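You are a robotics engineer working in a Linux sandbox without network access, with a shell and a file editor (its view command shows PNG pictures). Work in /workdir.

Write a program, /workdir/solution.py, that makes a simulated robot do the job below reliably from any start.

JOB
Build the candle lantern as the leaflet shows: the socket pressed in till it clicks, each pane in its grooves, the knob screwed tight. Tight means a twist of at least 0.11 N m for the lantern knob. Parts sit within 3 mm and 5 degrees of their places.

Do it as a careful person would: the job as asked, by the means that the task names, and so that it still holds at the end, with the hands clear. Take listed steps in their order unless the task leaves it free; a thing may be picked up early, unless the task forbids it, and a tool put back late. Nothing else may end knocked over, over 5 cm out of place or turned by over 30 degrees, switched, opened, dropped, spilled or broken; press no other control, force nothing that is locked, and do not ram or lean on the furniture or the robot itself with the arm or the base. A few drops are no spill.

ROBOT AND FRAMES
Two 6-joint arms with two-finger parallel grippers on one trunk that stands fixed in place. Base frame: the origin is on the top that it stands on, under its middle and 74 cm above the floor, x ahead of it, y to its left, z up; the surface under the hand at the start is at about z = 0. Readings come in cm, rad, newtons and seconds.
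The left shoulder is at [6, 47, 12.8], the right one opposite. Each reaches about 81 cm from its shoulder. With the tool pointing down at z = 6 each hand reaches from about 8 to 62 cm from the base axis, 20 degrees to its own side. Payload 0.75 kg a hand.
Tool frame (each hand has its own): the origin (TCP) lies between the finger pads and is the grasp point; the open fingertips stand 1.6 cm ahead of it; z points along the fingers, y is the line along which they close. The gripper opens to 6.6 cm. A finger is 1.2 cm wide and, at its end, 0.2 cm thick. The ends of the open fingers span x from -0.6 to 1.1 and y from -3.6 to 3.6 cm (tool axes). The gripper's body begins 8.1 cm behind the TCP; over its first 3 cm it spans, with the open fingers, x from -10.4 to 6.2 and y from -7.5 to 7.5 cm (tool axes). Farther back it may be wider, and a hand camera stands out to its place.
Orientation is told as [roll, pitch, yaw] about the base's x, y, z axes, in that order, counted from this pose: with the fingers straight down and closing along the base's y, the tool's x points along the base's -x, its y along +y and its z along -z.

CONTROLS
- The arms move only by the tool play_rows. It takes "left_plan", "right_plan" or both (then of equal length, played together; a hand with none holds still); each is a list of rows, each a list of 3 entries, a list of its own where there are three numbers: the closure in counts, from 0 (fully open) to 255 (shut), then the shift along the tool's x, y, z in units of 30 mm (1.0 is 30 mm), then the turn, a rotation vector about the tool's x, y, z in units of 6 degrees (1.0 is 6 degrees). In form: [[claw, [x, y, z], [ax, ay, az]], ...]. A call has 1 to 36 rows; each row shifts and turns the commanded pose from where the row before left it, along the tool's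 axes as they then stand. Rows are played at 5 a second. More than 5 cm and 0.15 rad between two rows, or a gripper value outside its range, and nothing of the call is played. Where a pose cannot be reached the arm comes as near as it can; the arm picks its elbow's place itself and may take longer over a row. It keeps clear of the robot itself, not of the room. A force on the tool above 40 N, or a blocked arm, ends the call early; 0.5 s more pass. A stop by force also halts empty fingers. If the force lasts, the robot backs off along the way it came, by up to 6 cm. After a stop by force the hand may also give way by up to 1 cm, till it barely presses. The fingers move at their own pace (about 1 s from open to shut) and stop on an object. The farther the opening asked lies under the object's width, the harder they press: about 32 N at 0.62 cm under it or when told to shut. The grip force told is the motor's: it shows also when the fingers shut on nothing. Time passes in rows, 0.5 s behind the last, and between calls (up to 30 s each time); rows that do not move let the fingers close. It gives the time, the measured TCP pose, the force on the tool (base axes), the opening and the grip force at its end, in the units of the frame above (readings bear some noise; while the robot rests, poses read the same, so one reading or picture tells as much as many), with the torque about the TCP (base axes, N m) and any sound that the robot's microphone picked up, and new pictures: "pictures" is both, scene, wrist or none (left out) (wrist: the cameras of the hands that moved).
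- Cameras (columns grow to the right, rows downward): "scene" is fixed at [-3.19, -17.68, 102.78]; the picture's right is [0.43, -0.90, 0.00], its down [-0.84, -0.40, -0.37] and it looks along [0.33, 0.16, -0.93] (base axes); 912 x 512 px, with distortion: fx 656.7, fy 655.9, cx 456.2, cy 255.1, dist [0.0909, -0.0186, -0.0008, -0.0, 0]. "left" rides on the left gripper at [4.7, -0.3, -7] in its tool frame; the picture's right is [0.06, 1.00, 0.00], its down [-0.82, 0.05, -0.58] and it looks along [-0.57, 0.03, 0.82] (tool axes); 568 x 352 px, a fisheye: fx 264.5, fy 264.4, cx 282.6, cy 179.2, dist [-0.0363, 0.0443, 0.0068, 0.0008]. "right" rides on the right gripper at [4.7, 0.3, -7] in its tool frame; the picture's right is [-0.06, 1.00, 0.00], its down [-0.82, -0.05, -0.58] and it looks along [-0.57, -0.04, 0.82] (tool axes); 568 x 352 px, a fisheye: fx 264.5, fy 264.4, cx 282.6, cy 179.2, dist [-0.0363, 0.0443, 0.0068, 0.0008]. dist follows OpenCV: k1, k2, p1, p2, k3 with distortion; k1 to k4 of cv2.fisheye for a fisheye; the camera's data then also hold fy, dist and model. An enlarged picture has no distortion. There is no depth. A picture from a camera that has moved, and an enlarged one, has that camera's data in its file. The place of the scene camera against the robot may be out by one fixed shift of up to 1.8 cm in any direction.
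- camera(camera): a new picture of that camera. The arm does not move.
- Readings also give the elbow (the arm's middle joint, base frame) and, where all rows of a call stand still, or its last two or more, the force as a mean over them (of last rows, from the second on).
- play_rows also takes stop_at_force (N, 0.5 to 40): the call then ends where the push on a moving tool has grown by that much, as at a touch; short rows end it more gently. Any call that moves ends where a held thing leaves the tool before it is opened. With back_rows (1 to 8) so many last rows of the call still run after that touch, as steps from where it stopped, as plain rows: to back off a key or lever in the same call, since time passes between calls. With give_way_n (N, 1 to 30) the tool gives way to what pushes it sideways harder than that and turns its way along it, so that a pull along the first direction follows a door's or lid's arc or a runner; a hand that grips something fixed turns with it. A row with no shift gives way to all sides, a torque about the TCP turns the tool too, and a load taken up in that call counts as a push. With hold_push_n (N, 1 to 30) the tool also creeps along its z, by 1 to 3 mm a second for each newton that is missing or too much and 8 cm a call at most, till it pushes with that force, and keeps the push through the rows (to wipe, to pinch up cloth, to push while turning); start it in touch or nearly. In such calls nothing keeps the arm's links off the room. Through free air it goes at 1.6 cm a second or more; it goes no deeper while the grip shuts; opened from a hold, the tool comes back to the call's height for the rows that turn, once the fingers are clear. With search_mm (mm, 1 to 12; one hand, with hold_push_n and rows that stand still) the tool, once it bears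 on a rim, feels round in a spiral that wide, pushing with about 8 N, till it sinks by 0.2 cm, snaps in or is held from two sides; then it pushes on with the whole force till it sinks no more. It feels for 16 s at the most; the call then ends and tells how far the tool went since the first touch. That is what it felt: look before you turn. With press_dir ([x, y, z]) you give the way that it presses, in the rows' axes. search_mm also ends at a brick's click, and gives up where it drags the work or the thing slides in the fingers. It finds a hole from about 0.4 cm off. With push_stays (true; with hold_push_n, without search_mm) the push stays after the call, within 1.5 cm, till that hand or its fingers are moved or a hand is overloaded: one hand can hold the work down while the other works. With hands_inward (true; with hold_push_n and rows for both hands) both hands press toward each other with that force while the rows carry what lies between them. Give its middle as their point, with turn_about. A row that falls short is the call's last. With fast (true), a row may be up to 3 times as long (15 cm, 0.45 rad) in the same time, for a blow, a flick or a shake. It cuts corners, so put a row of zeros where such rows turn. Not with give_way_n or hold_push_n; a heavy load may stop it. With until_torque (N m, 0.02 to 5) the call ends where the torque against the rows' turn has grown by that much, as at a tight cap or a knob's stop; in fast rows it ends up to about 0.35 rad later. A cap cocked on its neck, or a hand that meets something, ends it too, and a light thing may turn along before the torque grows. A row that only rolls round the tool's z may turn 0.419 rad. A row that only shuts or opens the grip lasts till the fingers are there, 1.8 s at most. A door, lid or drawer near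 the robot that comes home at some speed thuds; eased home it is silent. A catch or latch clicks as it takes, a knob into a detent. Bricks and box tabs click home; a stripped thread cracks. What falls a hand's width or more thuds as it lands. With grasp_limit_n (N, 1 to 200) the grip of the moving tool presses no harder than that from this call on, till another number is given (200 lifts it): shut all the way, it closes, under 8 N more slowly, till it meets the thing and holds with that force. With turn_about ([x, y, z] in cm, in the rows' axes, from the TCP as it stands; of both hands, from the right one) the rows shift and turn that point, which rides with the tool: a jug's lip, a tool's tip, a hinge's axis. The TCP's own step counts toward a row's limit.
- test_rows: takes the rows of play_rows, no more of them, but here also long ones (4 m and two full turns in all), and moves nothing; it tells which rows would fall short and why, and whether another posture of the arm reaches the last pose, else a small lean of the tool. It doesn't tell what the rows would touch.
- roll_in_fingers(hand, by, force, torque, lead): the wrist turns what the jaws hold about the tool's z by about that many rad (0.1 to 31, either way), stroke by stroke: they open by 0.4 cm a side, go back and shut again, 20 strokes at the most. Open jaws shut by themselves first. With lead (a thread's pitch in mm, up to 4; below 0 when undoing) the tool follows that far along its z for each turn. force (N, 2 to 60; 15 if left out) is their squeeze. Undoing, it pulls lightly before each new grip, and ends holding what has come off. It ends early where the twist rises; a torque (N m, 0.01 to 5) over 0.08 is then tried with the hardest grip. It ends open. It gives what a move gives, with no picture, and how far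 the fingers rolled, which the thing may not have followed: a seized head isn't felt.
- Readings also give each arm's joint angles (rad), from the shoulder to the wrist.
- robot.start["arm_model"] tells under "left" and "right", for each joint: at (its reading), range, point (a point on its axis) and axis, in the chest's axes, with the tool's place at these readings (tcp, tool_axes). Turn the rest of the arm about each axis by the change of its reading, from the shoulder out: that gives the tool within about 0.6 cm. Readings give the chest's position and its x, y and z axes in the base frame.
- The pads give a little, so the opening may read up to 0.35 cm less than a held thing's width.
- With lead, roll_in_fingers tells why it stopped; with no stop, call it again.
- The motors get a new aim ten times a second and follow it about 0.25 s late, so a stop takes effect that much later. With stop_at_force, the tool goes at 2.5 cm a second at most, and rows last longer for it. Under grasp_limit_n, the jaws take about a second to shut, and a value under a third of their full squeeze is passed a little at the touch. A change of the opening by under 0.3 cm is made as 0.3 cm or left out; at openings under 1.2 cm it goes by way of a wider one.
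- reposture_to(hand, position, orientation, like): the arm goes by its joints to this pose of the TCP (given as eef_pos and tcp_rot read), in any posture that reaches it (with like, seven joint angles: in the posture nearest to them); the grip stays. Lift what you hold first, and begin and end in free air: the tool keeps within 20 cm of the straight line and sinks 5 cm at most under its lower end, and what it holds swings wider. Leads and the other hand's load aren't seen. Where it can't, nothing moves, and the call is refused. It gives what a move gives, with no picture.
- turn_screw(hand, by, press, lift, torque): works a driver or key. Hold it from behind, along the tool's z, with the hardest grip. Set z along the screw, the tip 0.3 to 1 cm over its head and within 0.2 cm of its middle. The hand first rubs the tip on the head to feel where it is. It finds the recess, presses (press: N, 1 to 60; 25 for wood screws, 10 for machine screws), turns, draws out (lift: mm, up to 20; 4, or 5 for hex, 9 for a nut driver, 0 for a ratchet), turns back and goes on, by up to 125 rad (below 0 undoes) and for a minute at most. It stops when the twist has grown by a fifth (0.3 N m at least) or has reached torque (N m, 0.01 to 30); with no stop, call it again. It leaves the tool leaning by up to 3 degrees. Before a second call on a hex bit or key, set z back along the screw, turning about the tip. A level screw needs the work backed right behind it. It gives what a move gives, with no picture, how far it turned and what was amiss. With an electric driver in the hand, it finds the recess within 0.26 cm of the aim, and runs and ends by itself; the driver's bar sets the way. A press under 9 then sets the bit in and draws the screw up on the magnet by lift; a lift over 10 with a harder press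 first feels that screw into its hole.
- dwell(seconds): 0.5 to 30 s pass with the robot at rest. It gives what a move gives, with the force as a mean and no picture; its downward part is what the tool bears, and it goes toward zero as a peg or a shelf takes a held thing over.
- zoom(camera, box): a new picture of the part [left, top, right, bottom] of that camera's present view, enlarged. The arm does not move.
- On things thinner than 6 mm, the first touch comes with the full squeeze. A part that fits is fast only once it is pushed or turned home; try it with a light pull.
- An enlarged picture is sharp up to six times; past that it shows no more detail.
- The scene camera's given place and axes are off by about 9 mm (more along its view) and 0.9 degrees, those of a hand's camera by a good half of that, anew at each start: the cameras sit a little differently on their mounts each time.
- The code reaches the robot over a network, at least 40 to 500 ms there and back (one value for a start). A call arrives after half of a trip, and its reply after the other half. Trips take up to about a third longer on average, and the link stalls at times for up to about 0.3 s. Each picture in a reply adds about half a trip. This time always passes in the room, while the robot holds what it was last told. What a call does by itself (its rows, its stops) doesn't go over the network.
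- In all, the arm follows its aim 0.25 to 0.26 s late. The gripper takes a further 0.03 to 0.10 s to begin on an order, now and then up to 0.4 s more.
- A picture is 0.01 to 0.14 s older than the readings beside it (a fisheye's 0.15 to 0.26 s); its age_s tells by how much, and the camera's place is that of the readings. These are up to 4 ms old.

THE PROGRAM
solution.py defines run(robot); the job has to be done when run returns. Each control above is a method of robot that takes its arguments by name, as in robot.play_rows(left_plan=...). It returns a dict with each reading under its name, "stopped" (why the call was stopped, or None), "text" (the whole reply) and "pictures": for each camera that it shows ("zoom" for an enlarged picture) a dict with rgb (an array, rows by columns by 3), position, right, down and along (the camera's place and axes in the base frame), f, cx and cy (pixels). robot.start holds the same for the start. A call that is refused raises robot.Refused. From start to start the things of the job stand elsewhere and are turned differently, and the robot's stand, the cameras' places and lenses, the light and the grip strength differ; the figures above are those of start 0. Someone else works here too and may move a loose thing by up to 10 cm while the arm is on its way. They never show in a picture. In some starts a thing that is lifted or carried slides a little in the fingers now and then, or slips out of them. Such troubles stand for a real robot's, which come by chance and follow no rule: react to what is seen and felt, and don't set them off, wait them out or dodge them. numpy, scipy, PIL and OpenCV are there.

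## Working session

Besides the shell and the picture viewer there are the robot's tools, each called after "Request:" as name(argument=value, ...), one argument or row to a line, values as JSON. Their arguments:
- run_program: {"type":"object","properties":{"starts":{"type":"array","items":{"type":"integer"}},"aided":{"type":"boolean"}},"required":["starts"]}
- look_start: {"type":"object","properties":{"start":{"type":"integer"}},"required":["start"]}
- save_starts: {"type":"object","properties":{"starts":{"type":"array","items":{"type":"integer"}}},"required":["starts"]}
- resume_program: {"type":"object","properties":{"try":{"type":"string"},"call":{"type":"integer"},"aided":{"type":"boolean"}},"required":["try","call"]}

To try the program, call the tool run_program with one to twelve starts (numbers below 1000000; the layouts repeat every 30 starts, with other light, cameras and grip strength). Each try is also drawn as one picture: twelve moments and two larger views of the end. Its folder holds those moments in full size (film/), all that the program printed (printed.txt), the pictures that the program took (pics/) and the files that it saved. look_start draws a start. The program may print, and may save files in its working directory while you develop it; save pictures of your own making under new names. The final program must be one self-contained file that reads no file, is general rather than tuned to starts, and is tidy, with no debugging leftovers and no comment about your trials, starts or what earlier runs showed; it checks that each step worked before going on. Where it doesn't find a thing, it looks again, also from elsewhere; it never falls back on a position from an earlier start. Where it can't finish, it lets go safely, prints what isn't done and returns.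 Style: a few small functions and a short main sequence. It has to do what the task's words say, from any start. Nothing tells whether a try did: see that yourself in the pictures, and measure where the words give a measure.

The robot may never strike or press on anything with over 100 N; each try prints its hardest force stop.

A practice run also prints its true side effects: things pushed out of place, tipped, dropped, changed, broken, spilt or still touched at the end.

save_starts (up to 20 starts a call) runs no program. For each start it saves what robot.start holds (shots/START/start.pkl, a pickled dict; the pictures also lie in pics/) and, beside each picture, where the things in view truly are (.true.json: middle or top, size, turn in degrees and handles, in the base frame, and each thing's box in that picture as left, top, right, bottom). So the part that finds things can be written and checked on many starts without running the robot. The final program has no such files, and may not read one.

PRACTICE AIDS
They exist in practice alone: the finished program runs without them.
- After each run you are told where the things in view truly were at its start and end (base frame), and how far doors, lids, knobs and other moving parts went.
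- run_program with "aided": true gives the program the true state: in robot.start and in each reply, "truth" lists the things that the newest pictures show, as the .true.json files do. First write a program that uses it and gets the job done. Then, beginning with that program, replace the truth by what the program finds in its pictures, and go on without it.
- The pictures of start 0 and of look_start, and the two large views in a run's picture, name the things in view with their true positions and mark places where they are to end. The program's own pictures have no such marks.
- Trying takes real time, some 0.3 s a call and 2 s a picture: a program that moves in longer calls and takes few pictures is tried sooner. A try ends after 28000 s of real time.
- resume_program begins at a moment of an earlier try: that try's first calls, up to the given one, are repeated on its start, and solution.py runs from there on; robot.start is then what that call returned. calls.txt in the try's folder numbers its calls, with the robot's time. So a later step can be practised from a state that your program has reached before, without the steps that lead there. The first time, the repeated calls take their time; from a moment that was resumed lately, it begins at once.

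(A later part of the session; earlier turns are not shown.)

View /workdir/tmp/m0.png

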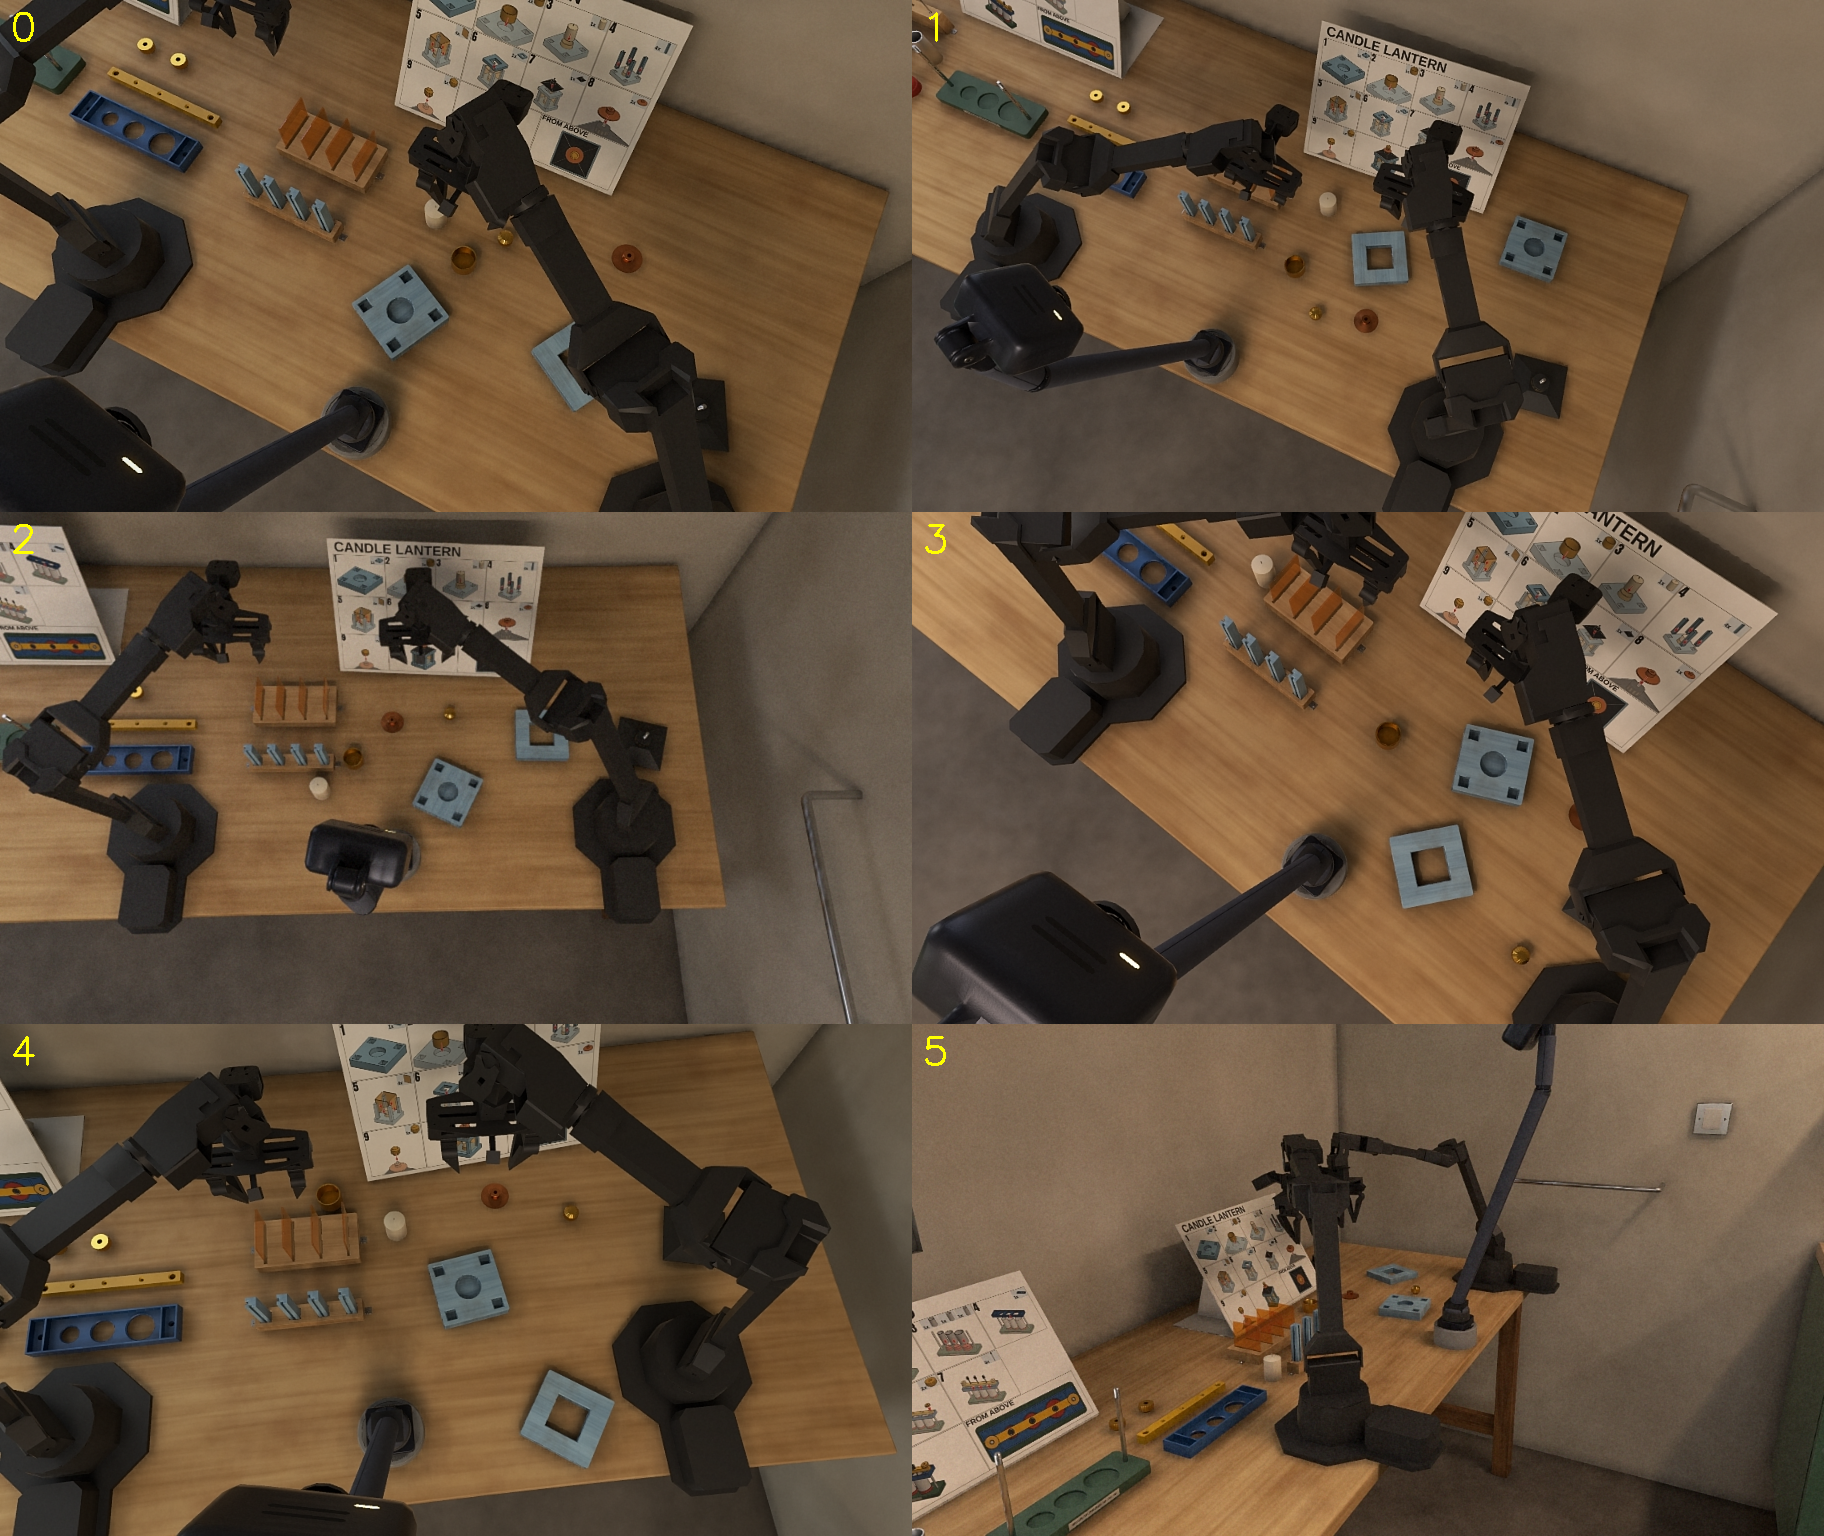

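View /workdir/tmp/m1.png

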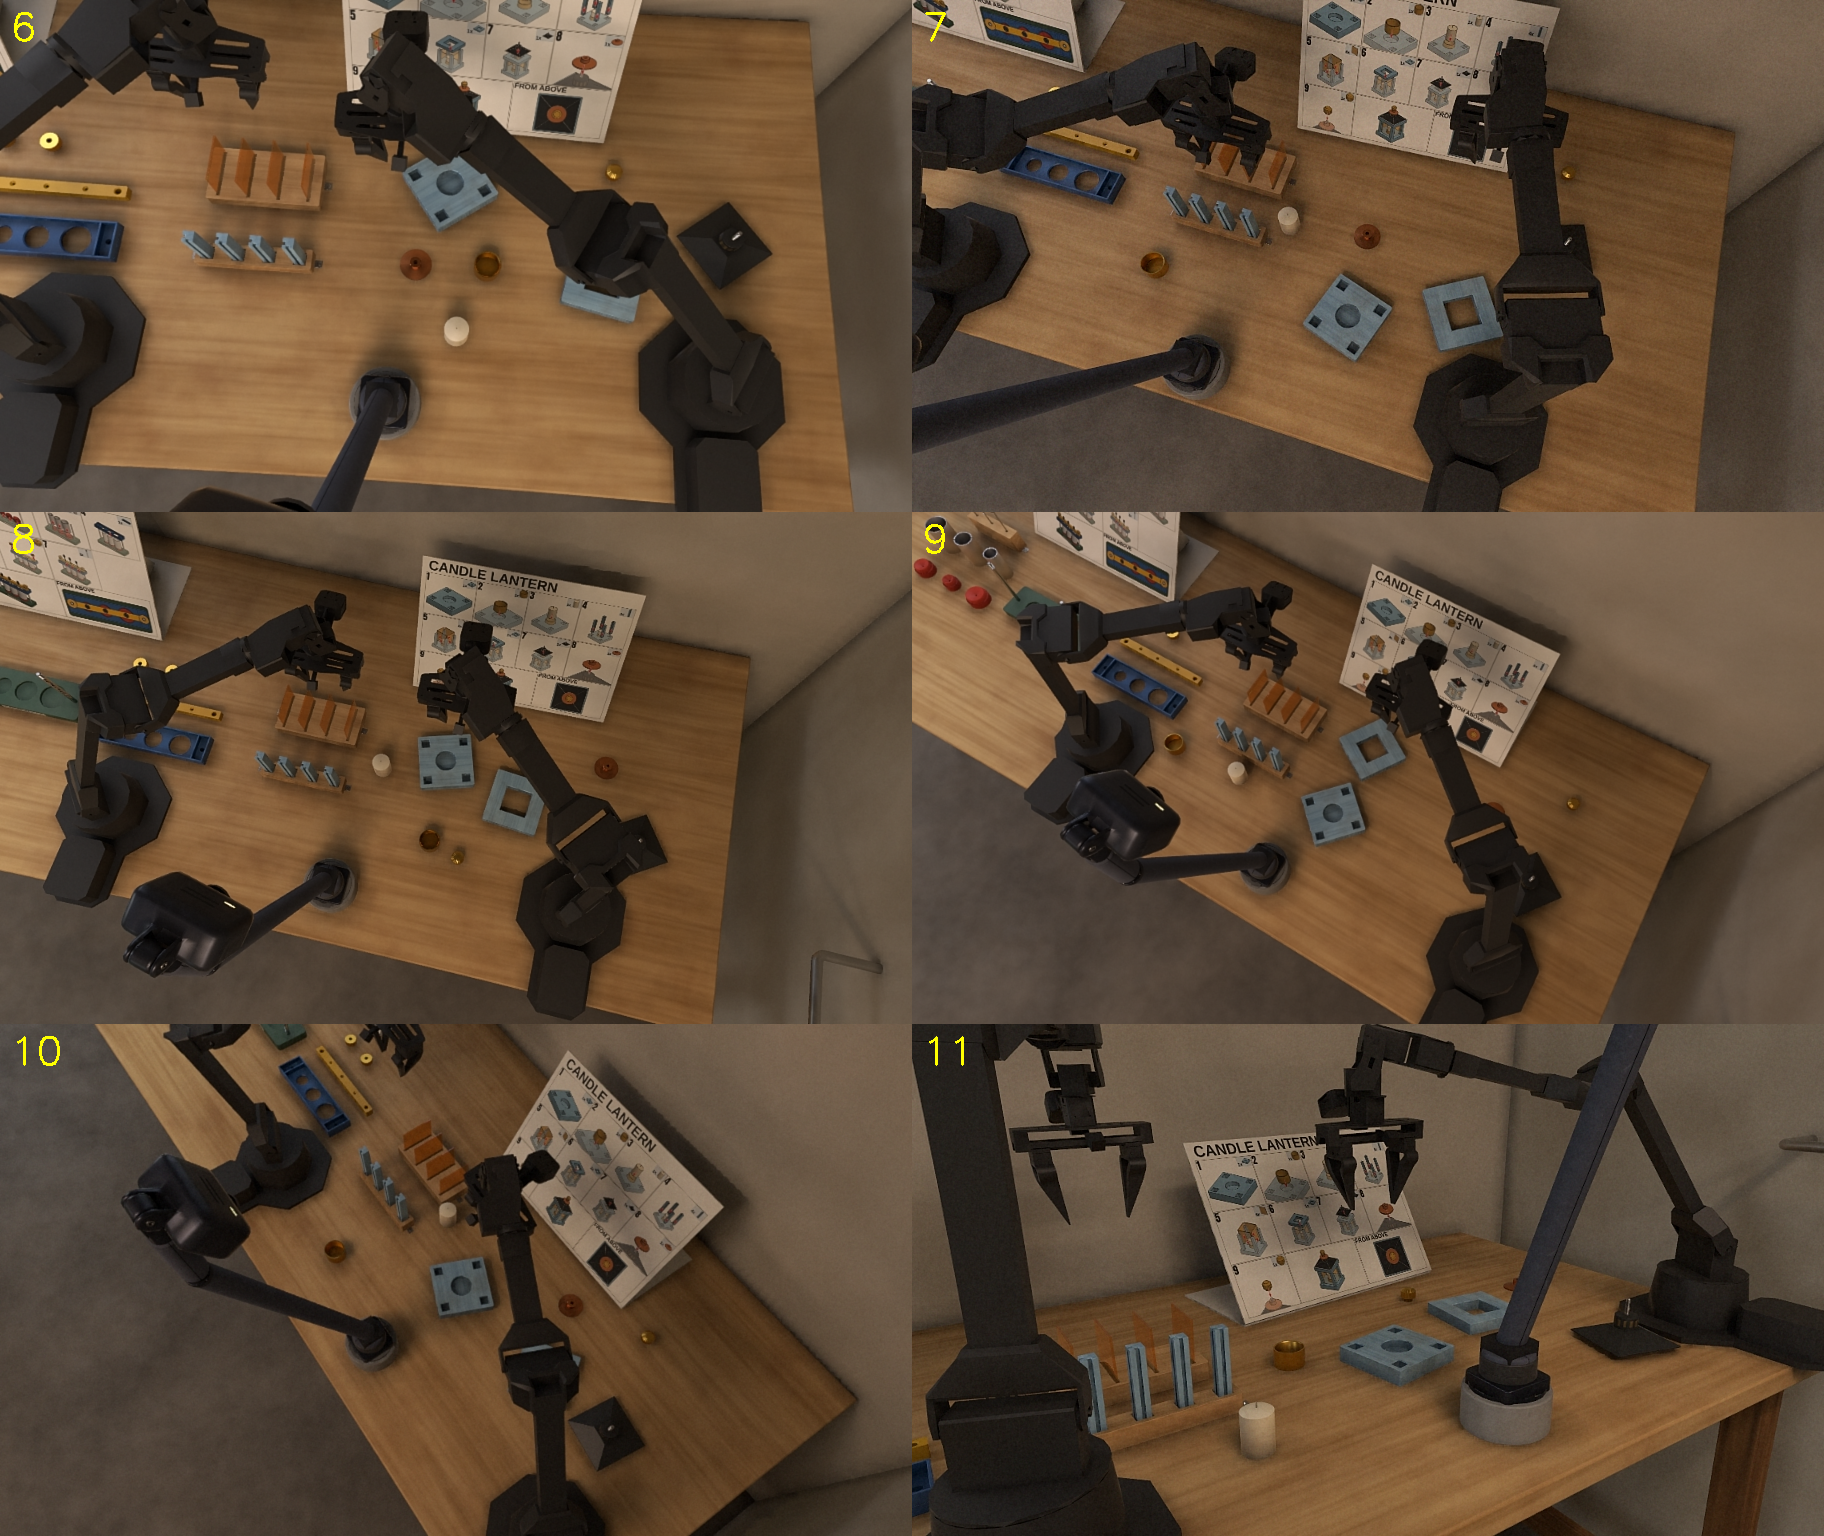

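```bash
cd /workdir; cat > tmp/lay2.py <<'E'
import json,pickle,numpy as np,cv2
N=['lantern base','candle socket','votive candle','crown frame','lantern roof','copper cowl','lantern knob','lantern leaflet','grooved post','amber pane','wick bridge']
print(N)
others=set()
for s in range(30):
    th={}
    for c in ['scene','left','right']:
        for t in json.load(open(f'shots/{s}/pics/000_{c}.true.json'))['things']:
            th[(t['name'],tuple(t['centre']))]=t
            others.add((t['name'],tuple(t['size'])))
    st=pickle.load(open(f'shots/{s}/start.pkl','rb'))
    o=[]
    for n in N:
        l=sorted([t for k,t in th.items() if k[0]==n],key=lambda t:t['centre'][1])
        o.append('%5.1f,%5.1f'%tuple(l[0]['centre'][:2]) if l else '     -     ')
    print('%2d'%s,'|'.join(o),np.round(st['pictures']['scene']['position']).astype(int))
print(sorted(others))
E
python3 tmp/lay2.py
```

```text
['lantern base', 'candle socket', 'votive candle', 'crown frame', 'lantern roof', 'copper cowl', 'lantern knob', 'lantern leaflet', 'grooved post', 'amber pane', 'wick bridge']
 0  18.2,  2.6| 30.5, -2.6| 35.5,  5.1| 23.9,-26.3| 24.3,-43.8| 43.4,-26.4| 37.2, -7.0|     -     | 25.5, 20.1| 38.5, 20.0| 34.5, 59.0 [ -3 -18 103]
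 1  48.2,-49.8| 23.7, -6.0| 39.0, -6.4| 32.9,-21.3| 21.4,-59.9| 19.5,-24.2| 16.4,-14.4| 60.0,-15.7| 25.5,  5.1| 38.5,  5.0|     -      [-14 -38 133]
 2  13.4,-10.7| 21.2,  9.3| 14.3, 15.8| 26.3,-31.1| 24.2,-52.2| 30.0,  1.3| 31.5,-11.3| 50.9, -8.5| 20.5, 15.1| 33.5, 15.0|     -      [-26  -9 138]
 3  30.7,-12.0| 24.0,  4.3| 33.2, 38.6| 11.5,-14.1| 24.4,-38.7| 33.5,-28.5|  9.3,-32.8| 55.3, -6.4| 20.5, 20.1| 33.5, 20.0|     -      [  2 -10 104]
 4  22.2,-14.4| 41.7,  8.0| 34.4, -3.2| -0.7,-27.3| 27.7,-54.4| 39.5,-21.3| 34.2,-34.0| 56.2,-18.8| 20.5,  5.1| 33.5,  5.0|     -      [-10  -9  99]
 5  18.6,-13.2| 41.2, -2.3| 27.8, 34.6| 33.8,-37.8| 58.5,-35.0| 37.0,-16.7| 21.3,-26.8| 57.5,  0.4| 25.5, 15.1| 38.5, 15.0|     -      [-48 139  66]
 6  34.8, -6.7| 21.7,-13.4| 11.0, -9.4| 21.2,-31.5| 28.0,-50.0| 21.5, -2.3| 38.8,-32.8| 54.6,-10.6| 20.5, 15.1| 33.5, 15.0|     -      [ -6  -9 104]
 7  15.8,-21.0| 14.6, 14.8| 29.6, -5.2| 22.5,-39.7| 39.4,-53.7| 31.9,-19.4| 55.4,-52.0| 61.0,-19.5| 25.5,  0.1| 38.5,  0.0|     -      [-11 -32 102]
 8  30.3,-16.0| 13.1,-16.7| 26.2, -3.4| 25.1,-32.1| 21.5,-57.0| 37.0,-49.2| 11.0,-23.0| 56.1,-25.7| 20.5,  5.1| 33.5,  5.0|     -      [-13 -27 136]
 9  17.4, -5.7| 13.5, 33.3| 14.6, 16.9| 34.9, -5.2| 24.8,-47.9| 35.4,-35.3| 45.5,-49.1| 55.4,-10.9| 20.5, 10.1| 33.5, 10.0|     -      [-17 -35 140]
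10  21.5,  0.2|  4.6, 21.8| 28.5, 15.0| 24.1,-24.0| 26.6,-39.3| 37.7,-15.6| 45.4,-29.8| 55.0, -1.0| 20.5, 20.1| 33.5, 20.0|     -      [-10 -43 128]
11  20.0,  0.3| 27.1, 13.0| 10.4, 25.6| 25.9,-20.0|  6.5,-30.4| 32.5,-36.3| 38.2,-15.8| 55.0, -7.3| 20.5, 25.1| 33.5, 25.0|     -      [-46  51  41]
12  27.3, -4.8| 23.0,-18.1| -1.2, 24.4|  9.3,-20.2| 31.7,-42.4| 30.8,-23.3| 38.6, -9.5| 53.3,-14.5| 20.5, 15.1| 33.5, 15.0|     -      [-14  25 131]
13  26.0, -0.5| 25.6, 13.6|  1.2, 34.3| 21.2,-18.4| 23.3,-36.5| 37.9,-20.0| 32.5,-14.2| 55.4,  4.8| 20.5, 20.1| 33.5, 20.0|     -      [-26   9 134]
14  36.1, -4.8| 20.5, 29.9| 16.4, -3.7| 23.0,-27.1| 35.4,-54.5| 36.9,-26.3| 43.7,-16.4| 62.3,-10.1| 25.5, 10.1| 38.5, 10.0|     -      [-16 -42 135]
15  33.4, -7.4| 11.3, 19.7| 20.9, -2.8|  8.7,-24.2| 39.3,-22.5| 52.9,-34.7| 32.9,-37.0| 57.7, -7.2| 20.5, 15.1| 33.5, 15.0|     -      [-11 -24 136]
16  34.8, -7.1| 31.0,  9.4| 22.9, -2.3| 31.0,-25.3| 22.2,-40.3| 44.4,-26.4| 54.7,-34.7| 61.5, -9.6| 25.5, 20.1| 38.5, 20.0|     -      [  4 -25  99]
17  20.0,-11.1| 34.1, -0.6| 39.5,-20.0| 18.8,-29.3| 45.9,-53.2| 43.0, -5.1| 31.9,-10.6| 58.5,-18.5| 25.5, 10.1| 38.5, 10.0|     -      [ -2  -2 107]
18  25.9,  5.9| 40.6,  2.9| 41.1, -4.2| 13.6,-15.1| 28.8,-34.0| 40.9,-40.4| 37.2,-13.4| 58.7,  3.5| 25.5, 20.1| 38.5, 20.0|     -      [ -1 -12 103]
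19  27.4,  6.3| 41.3, -0.6| 37.5,-20.7| 19.8,-18.3| 24.0,-38.1| 57.4,-31.3| 41.8,-27.8| 61.1, -2.1| 25.5, 20.1| 38.5, 20.0|     -      [  0  -3 100]
20  25.2,-12.1| 59.4, 22.1| 41.0, -2.8| 27.6,-28.1| 30.0,-50.5| 40.6,  6.3| 44.8,-31.7| 60.1, -7.8| 25.5, 15.1| 38.5, 15.0|     -      [ -4 -15 102]
21  19.7,-14.5| 16.7, 28.7| 33.7, -5.5| 50.5,-45.6| 31.1,-38.8| 37.3,-25.8| 20.0,-41.4| 58.4,-13.0| 25.5, 10.1| 38.5, 10.0|     -      [-10   0 108]
22  16.3,-25.6|  7.6, 17.8| 13.7, 11.2| 34.9,-34.3| 23.9,-52.4| 31.2,-13.6| 35.7,-51.1| 56.3,-16.8| 20.5,  5.1| 33.5,  5.0|     -      [-16 -36 134]
23  31.2,  7.5| 16.8,  6.4| 12.4, 19.5| 28.6,-11.4| 23.3,-27.6| 34.2,-37.2| 42.2,-19.9| 57.2, -4.3| 25.5, 25.1| 38.5, 25.0|     -      [12 81 50]
24  27.9,  1.7| 30.7, 39.3| 34.7, 13.6| 33.2,-16.3| 46.2,-36.5| 19.2,-41.6| 13.7,-19.0| 59.2,  0.8| 25.5, 20.1| 38.5, 20.0|     -      [ -9  -2 140]
25  26.1,-12.3| 11.8, 24.1| 42.3, 14.6|  3.3,-19.7| 29.7,-45.7| 24.5,-24.7| 49.2,-44.4| 53.0,-13.7| 20.5,  5.1| 33.5,  5.0|     -      [-13  10 134]
26  34.2,  2.9| 17.7, -4.3| 12.8, 31.1| 27.2,-19.6| 21.1,-40.5| 39.1,-25.0| 42.5,-32.1| 60.7, -9.1| 25.5, 20.1| 38.5, 20.0|     -      [-10 -29 133]
27  34.3,  8.4| 19.8, 13.7| 29.7, 41.0| 13.3,-23.1| 43.7,-41.9| 28.8, -8.6| 25.1,-15.2| 54.8, -7.8| 25.5, 20.1| 38.5, 20.0|     -      [ -1   0 110]
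28  31.8,-10.8| 33.3,  8.7| 36.4,-23.1| 17.4,-27.5| 27.7,-43.6| 33.1,-31.6| 12.9, -7.3| 57.0, -9.0| 25.5, 15.1| 38.5, 15.0|     -      [-17  13 129]
29  16.4,-12.4|  8.2,  6.5| 44.0, 13.7| 20.2,-26.8| 35.9,-46.2| 38.9,-22.8| 32.6,-33.0| 55.2,-26.0| 20.5,  5.1| 33.5,  5.0|     -      [  3 -16 103]
[('amber pane', (7.1, 0.3, 7.8)), ('candle socket', (4.2, 4.2, 2.6)), ('copper cowl', (5.0, 5.0, 1.6)), ('crown frame', (11.2, 11.2, 1.8)), ('grooved post', (1.6, 1.6, 10.0)), ('lantern base', (11.2, 11.2, 2.2)), ('lantern knob', (2.6, 2.6, 2.3)), ('lantern leaflet', (42.0, 19.3, 26.5)), ('lantern roof', (10.4, 10.4, 6.8)), ('votive candle', (3.6, 3.6, 5.7)), ('wick bridge', (22.2, 1.8, 1.6))]
```

```bash
cd /workdir; cat > solution.py <<'E'
import numpy as np, cv2, os, time
from scipy.spatial.transform import Rotation as Rot
R0=np.diag([-1.,1,-1])
def pose(r,h): return np.array(r[h+'_eef_pos']), Rot.from_euler('xyz',r[h+'_tcp_rot']).as_matrix()@R0
def rows(p,R,p1,R1,claw=0):
    rv=Rot.from_matrix(R.T@R1).as_rotvec(); n=int(max(1,np.ceil(np.linalg.norm(p1-p)/3),np.ceil(np.linalg.norm(rv)/0.14)))
    out=[]
    for i in range(n):
        out.append([claw,list(R.T@(p1-p)/n/3),list(rv/n/np.radians(6))]); R=R@Rot.from_rotvec(rv/n).as_matrix()
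    return out
def run(robot):
    print(os.getcwd(), os.listdir('.'), dir(robot))
    r=robot.start
    p,R=pose(r,'right'); r=robot.play_rows(right_plan=rows(p,R,np.array([30,-60,30.]),R0)); print(r['text'])
    p,R=pose(r,'left'); r=robot.play_rows(left_plan=rows(p,R,np.array([30,60,30.]),R0),pictures='both'); print(r['text'])
    print(r.keys())
    for b in ([1180-912+130,20,620,140],[390,90,620,220],):
        r=robot.zoom(camera='scene',box=b)
    for i in range(3):
        for j in range(2):
            r=robot.zoom(camera='scene',box=[385+i*75,30+j*85,385+i*75+100,30+j*85+100])
    print(r['text'], {k:v for k,v in r['pictures']['zoom'].items() if k!='rgb'}, r['pictures']['zoom']['rgb'].shape)
E
```

```text
(no output)
```

Request:
run_program(
  starts=[1],
  aided=true,
)

```text
start 1: the program ran to its end; ended at 12 s after 10 calls; force stops 0; side effects: none; picture: runs/004_start1/film.png
truly, at the start (base frame, cm): lantern base middle [48.2, -49.8, 1.1], turned -88.0 degrees; votive candle middle [39.0, -6.4, 2.9], turned 11.0 degrees; grooved post middle [25.5, 18.9, 5.5], turned 90.0 degrees; amber pane middle [38.5, 18.8, 4.4], turned 0.0 degrees; grooved post middle [25.5, 14.3, 5.5], turned 90.0 degrees; amber pane middle [38.5, 14.4, 4.4], turned 0.0 degrees; grooved post middle [25.5, 9.7, 5.5], turned 90.0 degrees; amber pane middle [38.5, 9.8, 4.4], turned 0.0 degrees; grooved post middle [25.5, 5.1, 5.5], turned 90.0 degrees; amber pane middle [38.5, 5.0, 4.4], turned 0.0 degrees; crown frame middle [32.9, -21.3, 0.9], turned -152.0 degrees; lantern roof middle [21.4, -59.9, 3.4], turned 9.0 degrees; copper cowl middle [19.5, -24.2, 0.8], turned -115.0 degrees; candle socket middle [23.7, -6.0, 1.3], turned -11.0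 degrees; lantern knob middle [16.4, -14.4, 1.2], turned 37.0 degrees; lantern leaflet middle [60.0, -15.7, 13.3], turned -86.0 degrees
truly, at the end (base frame, cm): lantern base middle [48.2, -49.8, 1.1], turned -88.0 degrees; votive candle middle [39.0, -6.4, 2.9], turned 11.0 degrees; grooved post middle [25.5, 18.9, 5.5], turned 90.0 degrees; amber pane middle [38.5, 18.8, 4.4], turned 0.0 degrees; grooved post middle [25.5, 14.3, 5.5], turned 90.0 degrees; amber pane middle [38.5, 14.4, 4.4], turned 0.0 degrees; grooved post middle [25.5, 9.7, 5.5], turned 90.0 degrees; amber pane middle [38.5, 9.8, 4.4], turned 0.0 degrees; grooved post middle [25.5, 5.1, 5.5], turned 90.0 degrees; amber pane middle [38.5, 5.0, 4.4], turned 0.0 degrees; crown frame middle [32.9, -21.3, 0.9], turned -152.0 degrees; lantern roof middle [21.4, -59.9, 3.4], turned 9.0 degrees; copper cowl middle [19.5, -24.2, 0.8], turned -115.0 degrees; candle socket middle [23.7, -6.0, 1.3], turned -11.0 degrees; lantern knob middle [16.4, -14.4, 1.2], turned 37.0 degrees; mould base middle [30.5, 72.0, 7.6], turned -90.0 degrees
'__hash__', '__init__', '__init_subclass__', '__le__', '__lt__', '__module__', '__ne__', '__new__', '__reduce__', '__reduce_ex__', '__repr__', '__setattr__', '__sizeof__', '__static_attributes__', '__str__', '__subclasshook__', '__weakref__', '_answer', '_n', 'start']
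time: 2.9
left_eef_pos: [28.85, 0.89, 21.34]
left_tcp_rot: [0.014, 0.007, -0.007]
left_wrist_force: [1.2, -2.9, 0.9]
left_torque: [0.06, 0.01, 0.0]
left_finger_gap: 6.6
left_finger_force: 0.1
left_joint angles: [1.11, 0.651, 0.0, 0.641, 0.0, 1.866, 1.103]
left_elbow: [16.21, 26.49, 32.99]
right_eef_pos: [29.7, -59.74, 29.84]
right_tcp_rot: [0.013, 0.005, 0.0]
right_wrist_force: [-1.3, 0.9, -1.2]
right_torque: [0.01, 0.14, 0.0]
right_finger_gap: 6.6
right_finger_force: 0.1
right_joint angles: [-0.499, -0.265, 0.0, 1.618, 0.009, 1.801, -0.499]
right_elbow: [4.1, -46.0, 43.31]
right joints allow a turn about the tool's z of: [3.491, -2.443]
chest position: [0.0, 0.01, 12.81]
chest axes: [[1.0, 0.0, 0.0], [0.0, 1.0, 0.0], [0.0, 0.0, 1.0]]
time: 7.8
left_eef_pos: [29.56, 60.26, 29.42]
left_tcp_rot: [-0.021, 0.0, -0.002]
left_wrist_force: [-1.7, -1.7, -2.4]
left_torque: [0.09, -0.06, 0.02]
left_finger_gap: 6.6
left_finger_force: 0.1
left_joint angles: [-0.525, -0.265, 0.0, 1.632, 0.019, 1.785, -0.524]
left_elbow: [4.19, 45.9, 43.31]
right_eef_pos: [29.82, -59.8, 29.88]
right_tcp_rot: [0.013, 0.004, 0.002]
right_wrist_force: [-2.1, 0.8, -1.4]
right_torque: [0.04, 0.09, -0.04]
right_finger_gap: 6.6
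right_finger_force: 0.1
right_joint angles: [-0.501, -0.264, 0.0, 1.614, 0.01, 1.799, -0.501]
right_elbow: [4.2, -45.98, 43.31]
left joints allow a turn about the tool's z of: [2.443, -3.491]
chest position: [0.0, 0.01, 12.81]
chest axes: [[1.0, 0.0, 0.0], [0.0, 1.0, 0.0], [0.0, 0.0, 1.0]]
dict_keys(['stopped', 'text', 'time', 'left_eef_pos', 'left_tcp_rot', 'left_wrist_force', 'left_torque', 'left_finger_gap', 'left_finger_force', 'left_joint angles', 'left_elbow', 'right_eef_pos', 'right_tcp_rot', 'right_wrist_force', 'right_torque', 'right_finger_gap', 'right_finger_force', 'right_joint angles', 'right_elbow', "left joints allow a turn about the tool's z of", 'chest position', 'chest axes', 'truth', 'pictures'])
5.16 times; it has an f, cx and cy of its own {'position': array([-14.3 , -37.6 , 132.71]), 'right': array([ 0.4047, -0.9145,  0.    ]), 'down': array([-0.8511, -0.3766, -0.3658]), 'along': array([ 0.3345,  0.148 , -0.9307]), 'f': 3472.1, 'cx': -204.5, 'cy': 719.5, 'age_s': 0.046} (514, 912, 3)
```

```bash
cd /workdir; ls -R runs/004_start1; head -c 600 runs/004_start1/printed.txt; cat runs/004_start1/calls.txt | cut -c1-200
```

```text
runs/004_start1:
calls.txt
film
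film.png
pics
printed.txt
solution.py

runs/004_start1/film:
00_0s.png
01_0s.png
02_0s.png
03_8s.png
04_8s.png
05_8s.png
06_8s.png
07_8s.png
08_8s.png
09_12s.png
10_12s.png
11_12s.png

runs/004_start1/pics:
000_left.json
000_left.png
000_right.json
000_right.png
000_scene.json
000_scene.png
002_left.json
002_left.png
002_scene.json
002_scene.png
003_zoom.json
003_zoom.png
004_zoom.json
004_zoom.png
005_zoom.json
005_zoom.png
006_zoom.json
006_zoom.png
007_zoom.json
007_zoom.png
008_zoom.json
008_zoom.png
009_zoom.json
009_zoom.png
010_zoom.json
010_zoom.png
/workdir/runs/004_start1 ['.link', 'solution.py', 'printed.txt', 'pics'] ['Refused', '__class__', '__delattr__', '__dict__', '__dir__', '__doc__', '__eq__', '__firstlineno__', '__format__', '__ge__', '__getattr__', '__getattribute__', '__getstate__', '__gt__', '__hash__', '__init__', '__init_subclass__', '__le__', '__lt__', '__module__', '__ne__', '__new__', '__reduce__', '__reduce_ex__', '__repr__', '__setattr__', '__sizeof__', '__static_attributes__', '__str__', '__subclasshook__', '__weakref__', '_answer', '_n', 'start']
time: 2.9
left_eef_pos: [28.85, 0.89, 21.34]
left_tcp_rot: [0.014, 0.01 2.9 s play_rows
2 7.8 s play_rows
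3 8.5 s zoom
4 9.0 s zoom
5 9.5 s zoom
6 10.1 s zoom
7 10.6 s zoom
8 11.1 s zoom
9 11.6 s zoom
10 12.2 s zoom
```

```bash
cd /workdir; cat > tmp/mont.py <<'E'
import sys,cv2,numpy as np
def mont(files,out,cols=2,scale=1.0,label=True):
    ims=[cv2.imread(f) for f in files]
    h=max(i.shape[0] for i in ims); w=max(i.shape[1] for i in ims)
    rows=(len(ims)+cols-1)//cols
    M=np.zeros((rows*h,cols*w,3),np.uint8)
    for k,(f,i) in enumerate(zip(files,ims)):
        if label: cv2.putText(i,f.split('/')[-1][:-4],(5,15),0,0.5,(0,255,255),1)
        M[k//cols*h:k//cols*h+i.shape[0],k%cols*w:k%cols*w+i.shape[1]]=i
    if scale!=1: M=cv2.resize(M,None,fx=scale,fy=scale,interpolation=cv2.INTER_AREA if scale<1 else cv2.INTER_CUBIC)
    cv2.imwrite(out,M)
if __name__=='__main__':
    mont(sys.argv[4:],sys.argv[1],int(sys.argv[2]),float(sys.argv[3]))
E
python3 tmp/mont.py tmp/a.png 2 1 runs/004_start1/pics/00[5-9]_zoom.png runs/004_start1/pics/010_zoom.png
```

```text
(no output)
```

View /workdir/tmp/a.png

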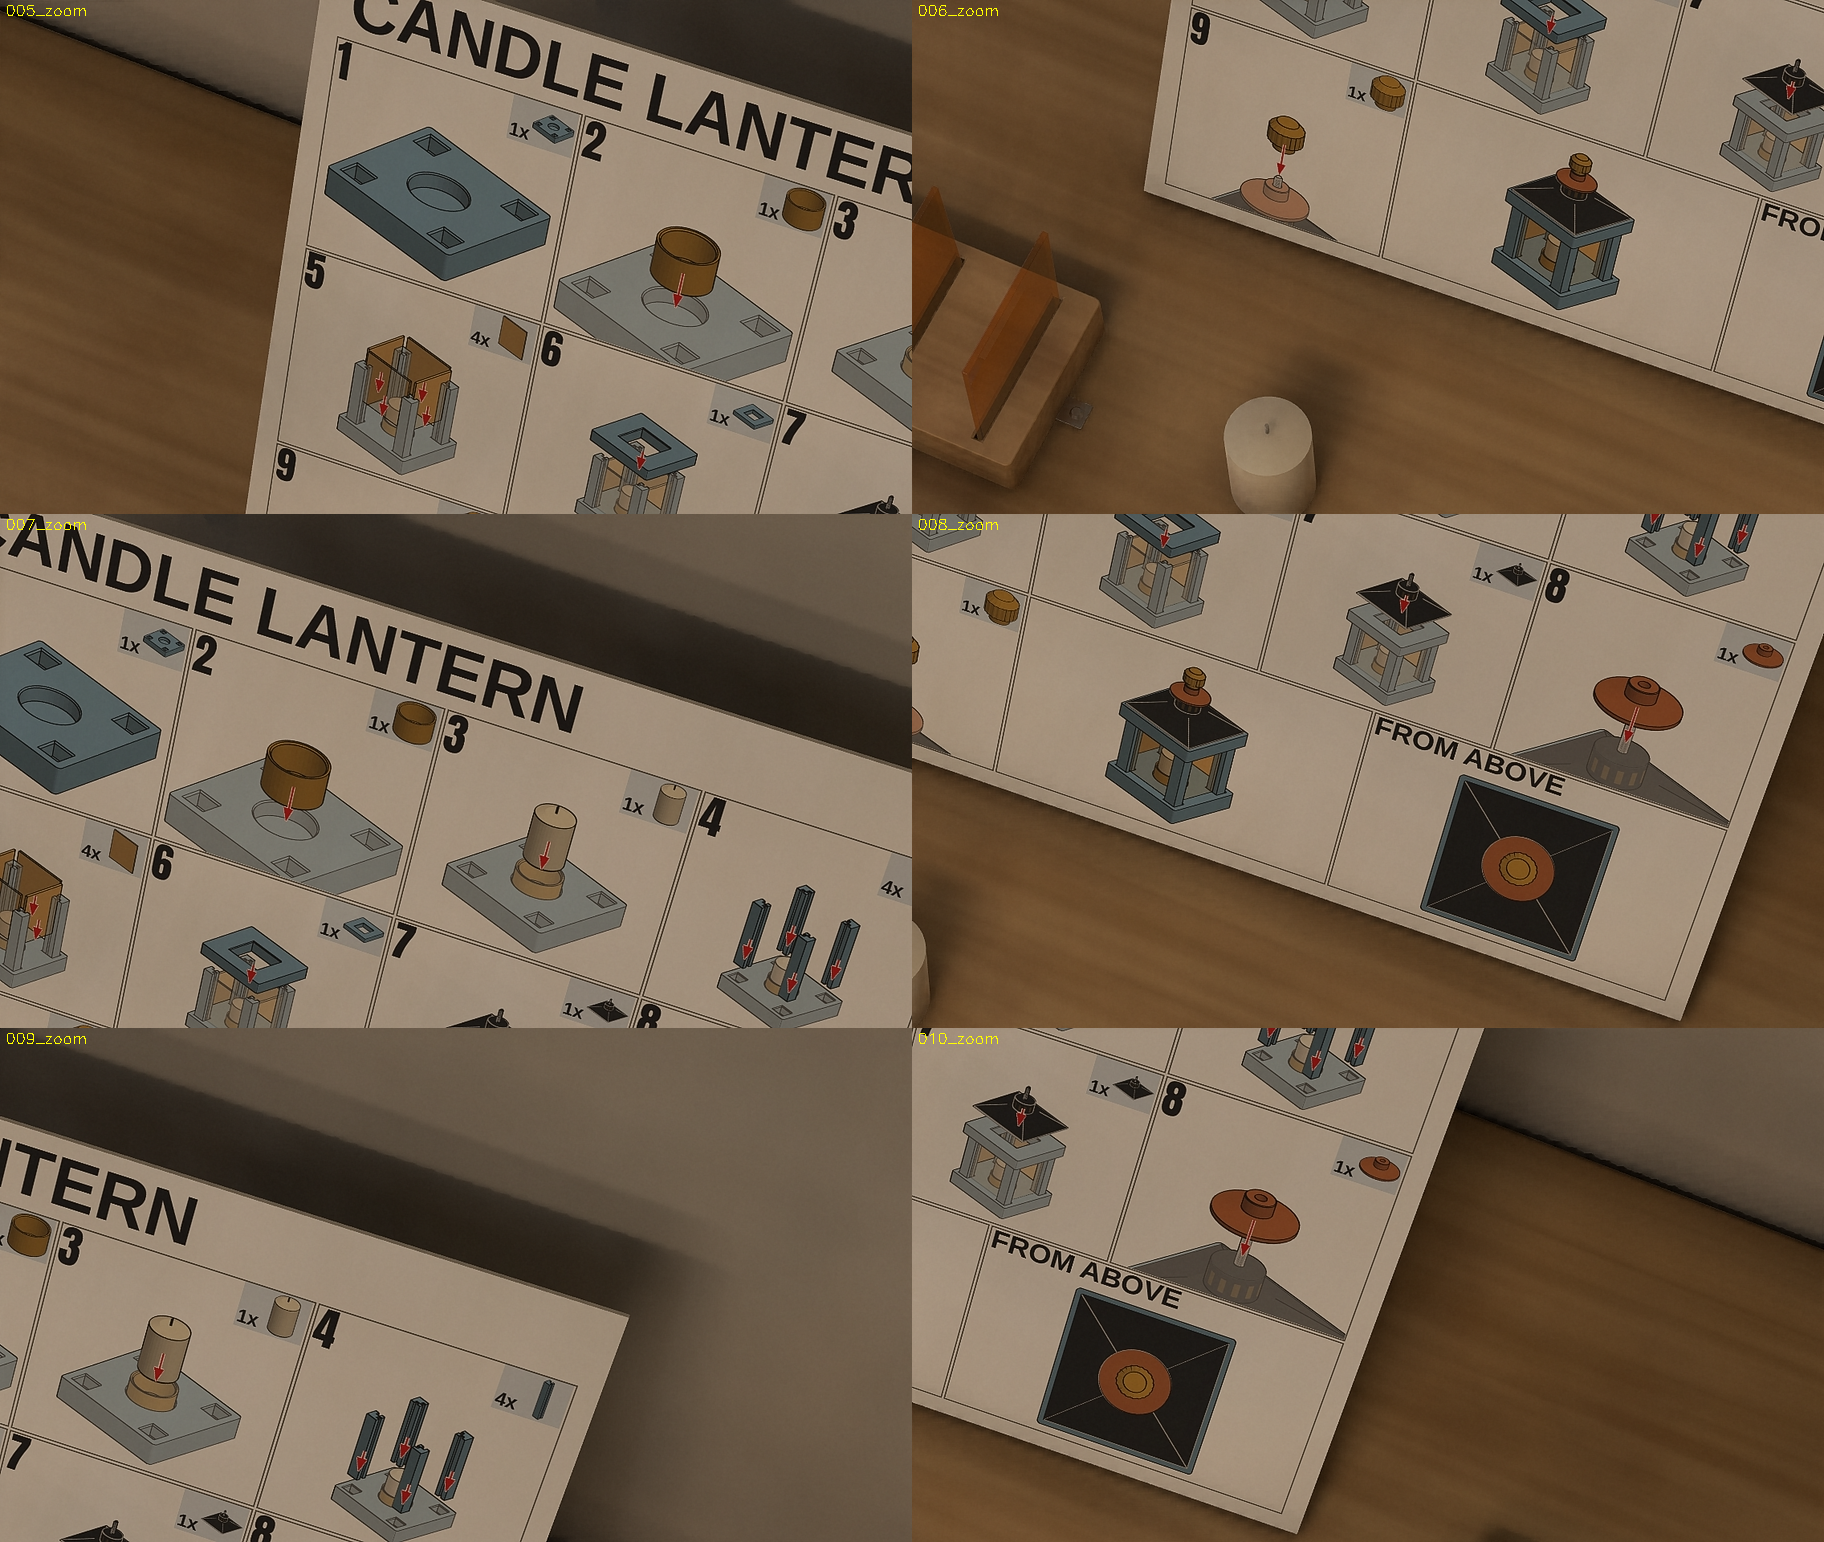

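```bash
cd /workdir; cat > dev.py <<'E'
import numpy as np, cv2, os, time, pickle
from scipy.spatial.transform import Rotation as Rot
R0=np.diag([-1.,1,-1])
def pose(r,h): return np.array(r[h+'_eef_pos']), Rot.from_euler('xyz',r[h+'_tcp_rot']).as_matrix()@R0
def rows(p,R,p1,R1,claw=0,step=3):
    rv=Rot.from_matrix(R.T@R1).as_rotvec(); n=int(max(1,np.ceil(np.linalg.norm(p1-p)/step),np.ceil(np.linalg.norm(rv)/0.14)))
    out=[]
    for i in range(n):
        out.append([claw,list(R.T@(p1-p)/n/3),list(rv/n/np.radians(6))]); R=R@Rot.from_rotvec(rv/n).as_matrix()
    return out
def ori(yaw=0,pitch=0,roll=0): return Rot.from_euler('xyz',[roll,pitch,yaw],degrees=True).as_matrix()@R0
def proj(pic,P):
    d=np.atleast_2d(P)-pic['position']; x,y,z=d@pic['right'],d@pic['down'],d@pic['along']
    if pic.get('model')=='fisheye':
        r=np.hypot(x,y); t=np.arctan2(r,z); k=pic['dist']; td=t*(1+k[0]*t**2+k[1]*t**4+k[2]*t**6+k[3]*t**8)
        x,y=x*td/r,y*td/r
    else:
        x,y=x/z,y/z
        if 'dist' in pic:
            k=pic['dist']; r2=x*x+y*y; s=1+k[0]*r2+k[1]*r2**2+k[4]*r2**3
            x,y=x*s+2*k[2]*x*y+k[3]*(r2+2*x*x),y*s+k[2]*(r2+2*y*y)+2*k[3]*x*y
    return np.c_[pic['f']*x+pic['cx'],pic.get('fy',pic['f'])*y+pic['cy']]
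class B:
    def __init__(s,robot): s.robot=robot; s.r=robot.start
    def go(s,h,p1,R1,claw=0,step=3,**kw):
        p,R=pose(s.r,h); rr=rows(p,R,np.array(p1,float),R1,claw,step)
        while rr:
            s.r=s.robot.play_rows(**{h+'_plan':rr[:36]},**kw); rr=rr[36:]
        print(h,'go',np.round(p1,2),'->',s.r[h+'_eef_pos'],s.r[h+'_tcp_rot'],s.r[h+'_wrist_force'],s.r['stopped'])
        return s.r
    def zoom_at(s,cam,P,w):
        pic=s.robot.camera(camera=cam)['pictures'][cam]
        u,v=proj(pic,np.array(P,float))[0]
        return s.robot.zoom(camera=cam,box=[int(u-w),int(v-w*.62),int(u+w),int(v+w*.62)])
E
cat > solution.py <<'E'
import sys; sys.path.insert(0,'/workdir')
from dev import *
def run(robot):
    b=B(robot)
    b.go('right',[30,-50,28],R0)
    # posts from above, from the side
    b.go('left',[27,9.7,20],R0)
    b.go('left',[27,9.7,14],R0); b.zoom_at('left',[25.5,9.7,10.5],70)
    b.go('left',[30.2,9.7,14],R0); b.zoom_at('left',[25.5,9.7,10.5],70)
    b.go('left',[20,9.7,14],R0); b.zoom_at('left',[25.5,9.7,8],110)
    b.go('left',[34,9.7,14],R0); b.zoom_at('left',[38.5,9.7,6],110)
    b.go('left',[34,30,24],R0)
    b.go('right',[30,-30,15],R0)
    b.go('right',[23.7,-6,6],R0); b.zoom_at('right',[23.7,-6,1.3],80)
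    b.go('right',[16.4,-14.4,6],R0); b.zoom_at('right',[16.4,-14.4,1.3],60)
    b.go('right',[19.5,-24.2,6],R0); b.zoom_at('right',[19.5,-24.2,1.3],80)
    b.go('right',[32.9,-21.3,9],R0); b.zoom_at('right',[32.9,-21.3,1.3],170)
    b.go('right',[48.2,-49.8,9],R0); b.zoom_at('right',[48.2,-49.8,1.3],170)
    b.go('right',[30,-60,14],R0)
    b.go('right',[21.4,-59.9,12],R0); b.zoom_at('right',[21.4,-59.9,3],170)
E
```

```text
(no output)
```

Request:
run_program(
  starts=[1],
  aided=true,
)

```text
start 1: the program crashed; ended at 9 s after 8 calls; force stops 0; side effects: none; picture: runs/005_start1/film.png
truly, at the start (base frame, cm): lantern base middle [48.2, -49.8, 1.1], turned -88.0 degrees; votive candle middle [39.0, -6.4, 2.9], turned 11.0 degrees; grooved post middle [25.5, 18.9, 5.5], turned 90.0 degrees; amber pane middle [38.5, 18.8, 4.4], turned 0.0 degrees; grooved post middle [25.5, 14.3, 5.5], turned 90.0 degrees; amber pane middle [38.5, 14.4, 4.4], turned 0.0 degrees; grooved post middle [25.5, 9.7, 5.5], turned 90.0 degrees; amber pane middle [38.5, 9.8, 4.4], turned 0.0 degrees; grooved post middle [25.5, 5.1, 5.5], turned 90.0 degrees; amber pane middle [38.5, 5.0, 4.4], turned 0.0 degrees; crown frame middle [32.9, -21.3, 0.9], turned -152.0 degrees; lantern roof middle [21.4, -59.9, 3.4], turned 9.0 degrees; copper cowl middle [19.5, -24.2, 0.8], turned -115.0 degrees; candle socket middle [23.7, -6.0, 1.3], turned -11.0 degrees; lantern knob middle [16.4, -14.4, 1.2], turned 37.0 degrees; lantern leaflet middle [60.0, -15.7, 13.3], turned -86.0 degrees
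truly, at the end (base frame, cm): lantern base middle [48.2, -49.8, 1.1], turned -88.0 degrees; votive candle middle [39.0, -6.4, 2.9], turned 11.0 degrees; grooved post middle [25.5, 18.9, 5.5], turned 90.0 degrees; amber pane middle [38.5, 18.8, 4.4], turned 0.0 degrees; grooved post middle [25.5, 14.3, 5.5], turned 90.0 degrees; amber pane middle [38.5, 14.4, 4.4], turned 0.0 degrees; grooved post middle [25.5, 9.7, 5.5], turned 90.0 degrees; amber pane middle [38.5, 9.8, 4.4], turned 0.0 degrees; grooved post middle [25.5, 5.1, 5.5], turned 90.0 degrees; amber pane middle [38.5, 5.0, 4.4], turned 0.0 degrees; crown frame middle [32.9, -21.3, 0.9], turned -152.0 degrees; lantern roof middle [21.4, -59.9, 3.4], turned 9.0 degrees; copper cowl middle [19.5, -24.2, 0.8], turned -115.0 degrees; candle socket middle [23.7, -6.0, 1.3], turned -11.0 degrees; lantern knob middle [16.4, -14.4, 1.2], turned 37.0 degrees; wick bridge middle [34.5, 44.0, 0.8], turned -90.0 degrees
right go [ 30 -50  28] -> [30.15, -49.92, 27.74] [0.006, 0.01, 0.0] [4.2, -0.9, 3.0] None
left go [27.   9.7 20. ] -> [26.86, 9.58, 19.65] [0.012, 0.009, 0.004] [3.7, -5.8, 2.5] None
left go [27.   9.7 14. ] -> [26.96, 9.57, 14.56] [-0.014, -0.008, -0.003] [1.7, -3.1, 0.5] None
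left go [30.2  9.7 14. ] -> [30.18, 10.05, 14.03] [-0.004, -0.002, 0.002] [-3.2, 3.7, -1.7] None
Traceback (most recent call last):
  File "solution.py", line 9, in run
    b.go('left',[30.2,9.7,14],R0); b.zoom_at('left',[25.5,9.7,10.5],70)
                                   ~~~~~~~~~^^^^^^^^^^^^^^^^^^^^^^^^^^^
  File "/workdir/dev.py", line 34, in zoom_at
    return s.robot.zoom(camera=cam,box=[int(u-w),int(v-w*.62),int(u+w),int(v+w*.62)])
           ~~~~~~~~~~~~^^^^^^^^^^^^^^^^^^^^^^^^^^^^^^^^^^^^^^^^^^^^^^^^^^^^^^^^^^^^^^
Refused: -28 is not a number from 0 to 352
```

```bash
cd /workdir; python3 - <<'E'
s=open('dev.py').read()
s=s.replace("box=[int(u-w),int(v-w*.62),int(u+w),int(v+w*.62)])","box=[int(np.clip(x,0,m)) for x,m in zip([u-w,v-w*.62,u+w,v+w*.62],[W,H,W,H])])").replace("        u,v=proj(pic,np.array(P,float))[0]\n","        u,v=proj(pic,np.array(P,float))[0]; H,W=pic['rgb'].shape[:2]; u=np.clip(u,w,W-w); v=np.clip(v,w*.62,H-w*.62)\n")
open('dev.py','w').write(s)
E
```

```text
(no output)
```

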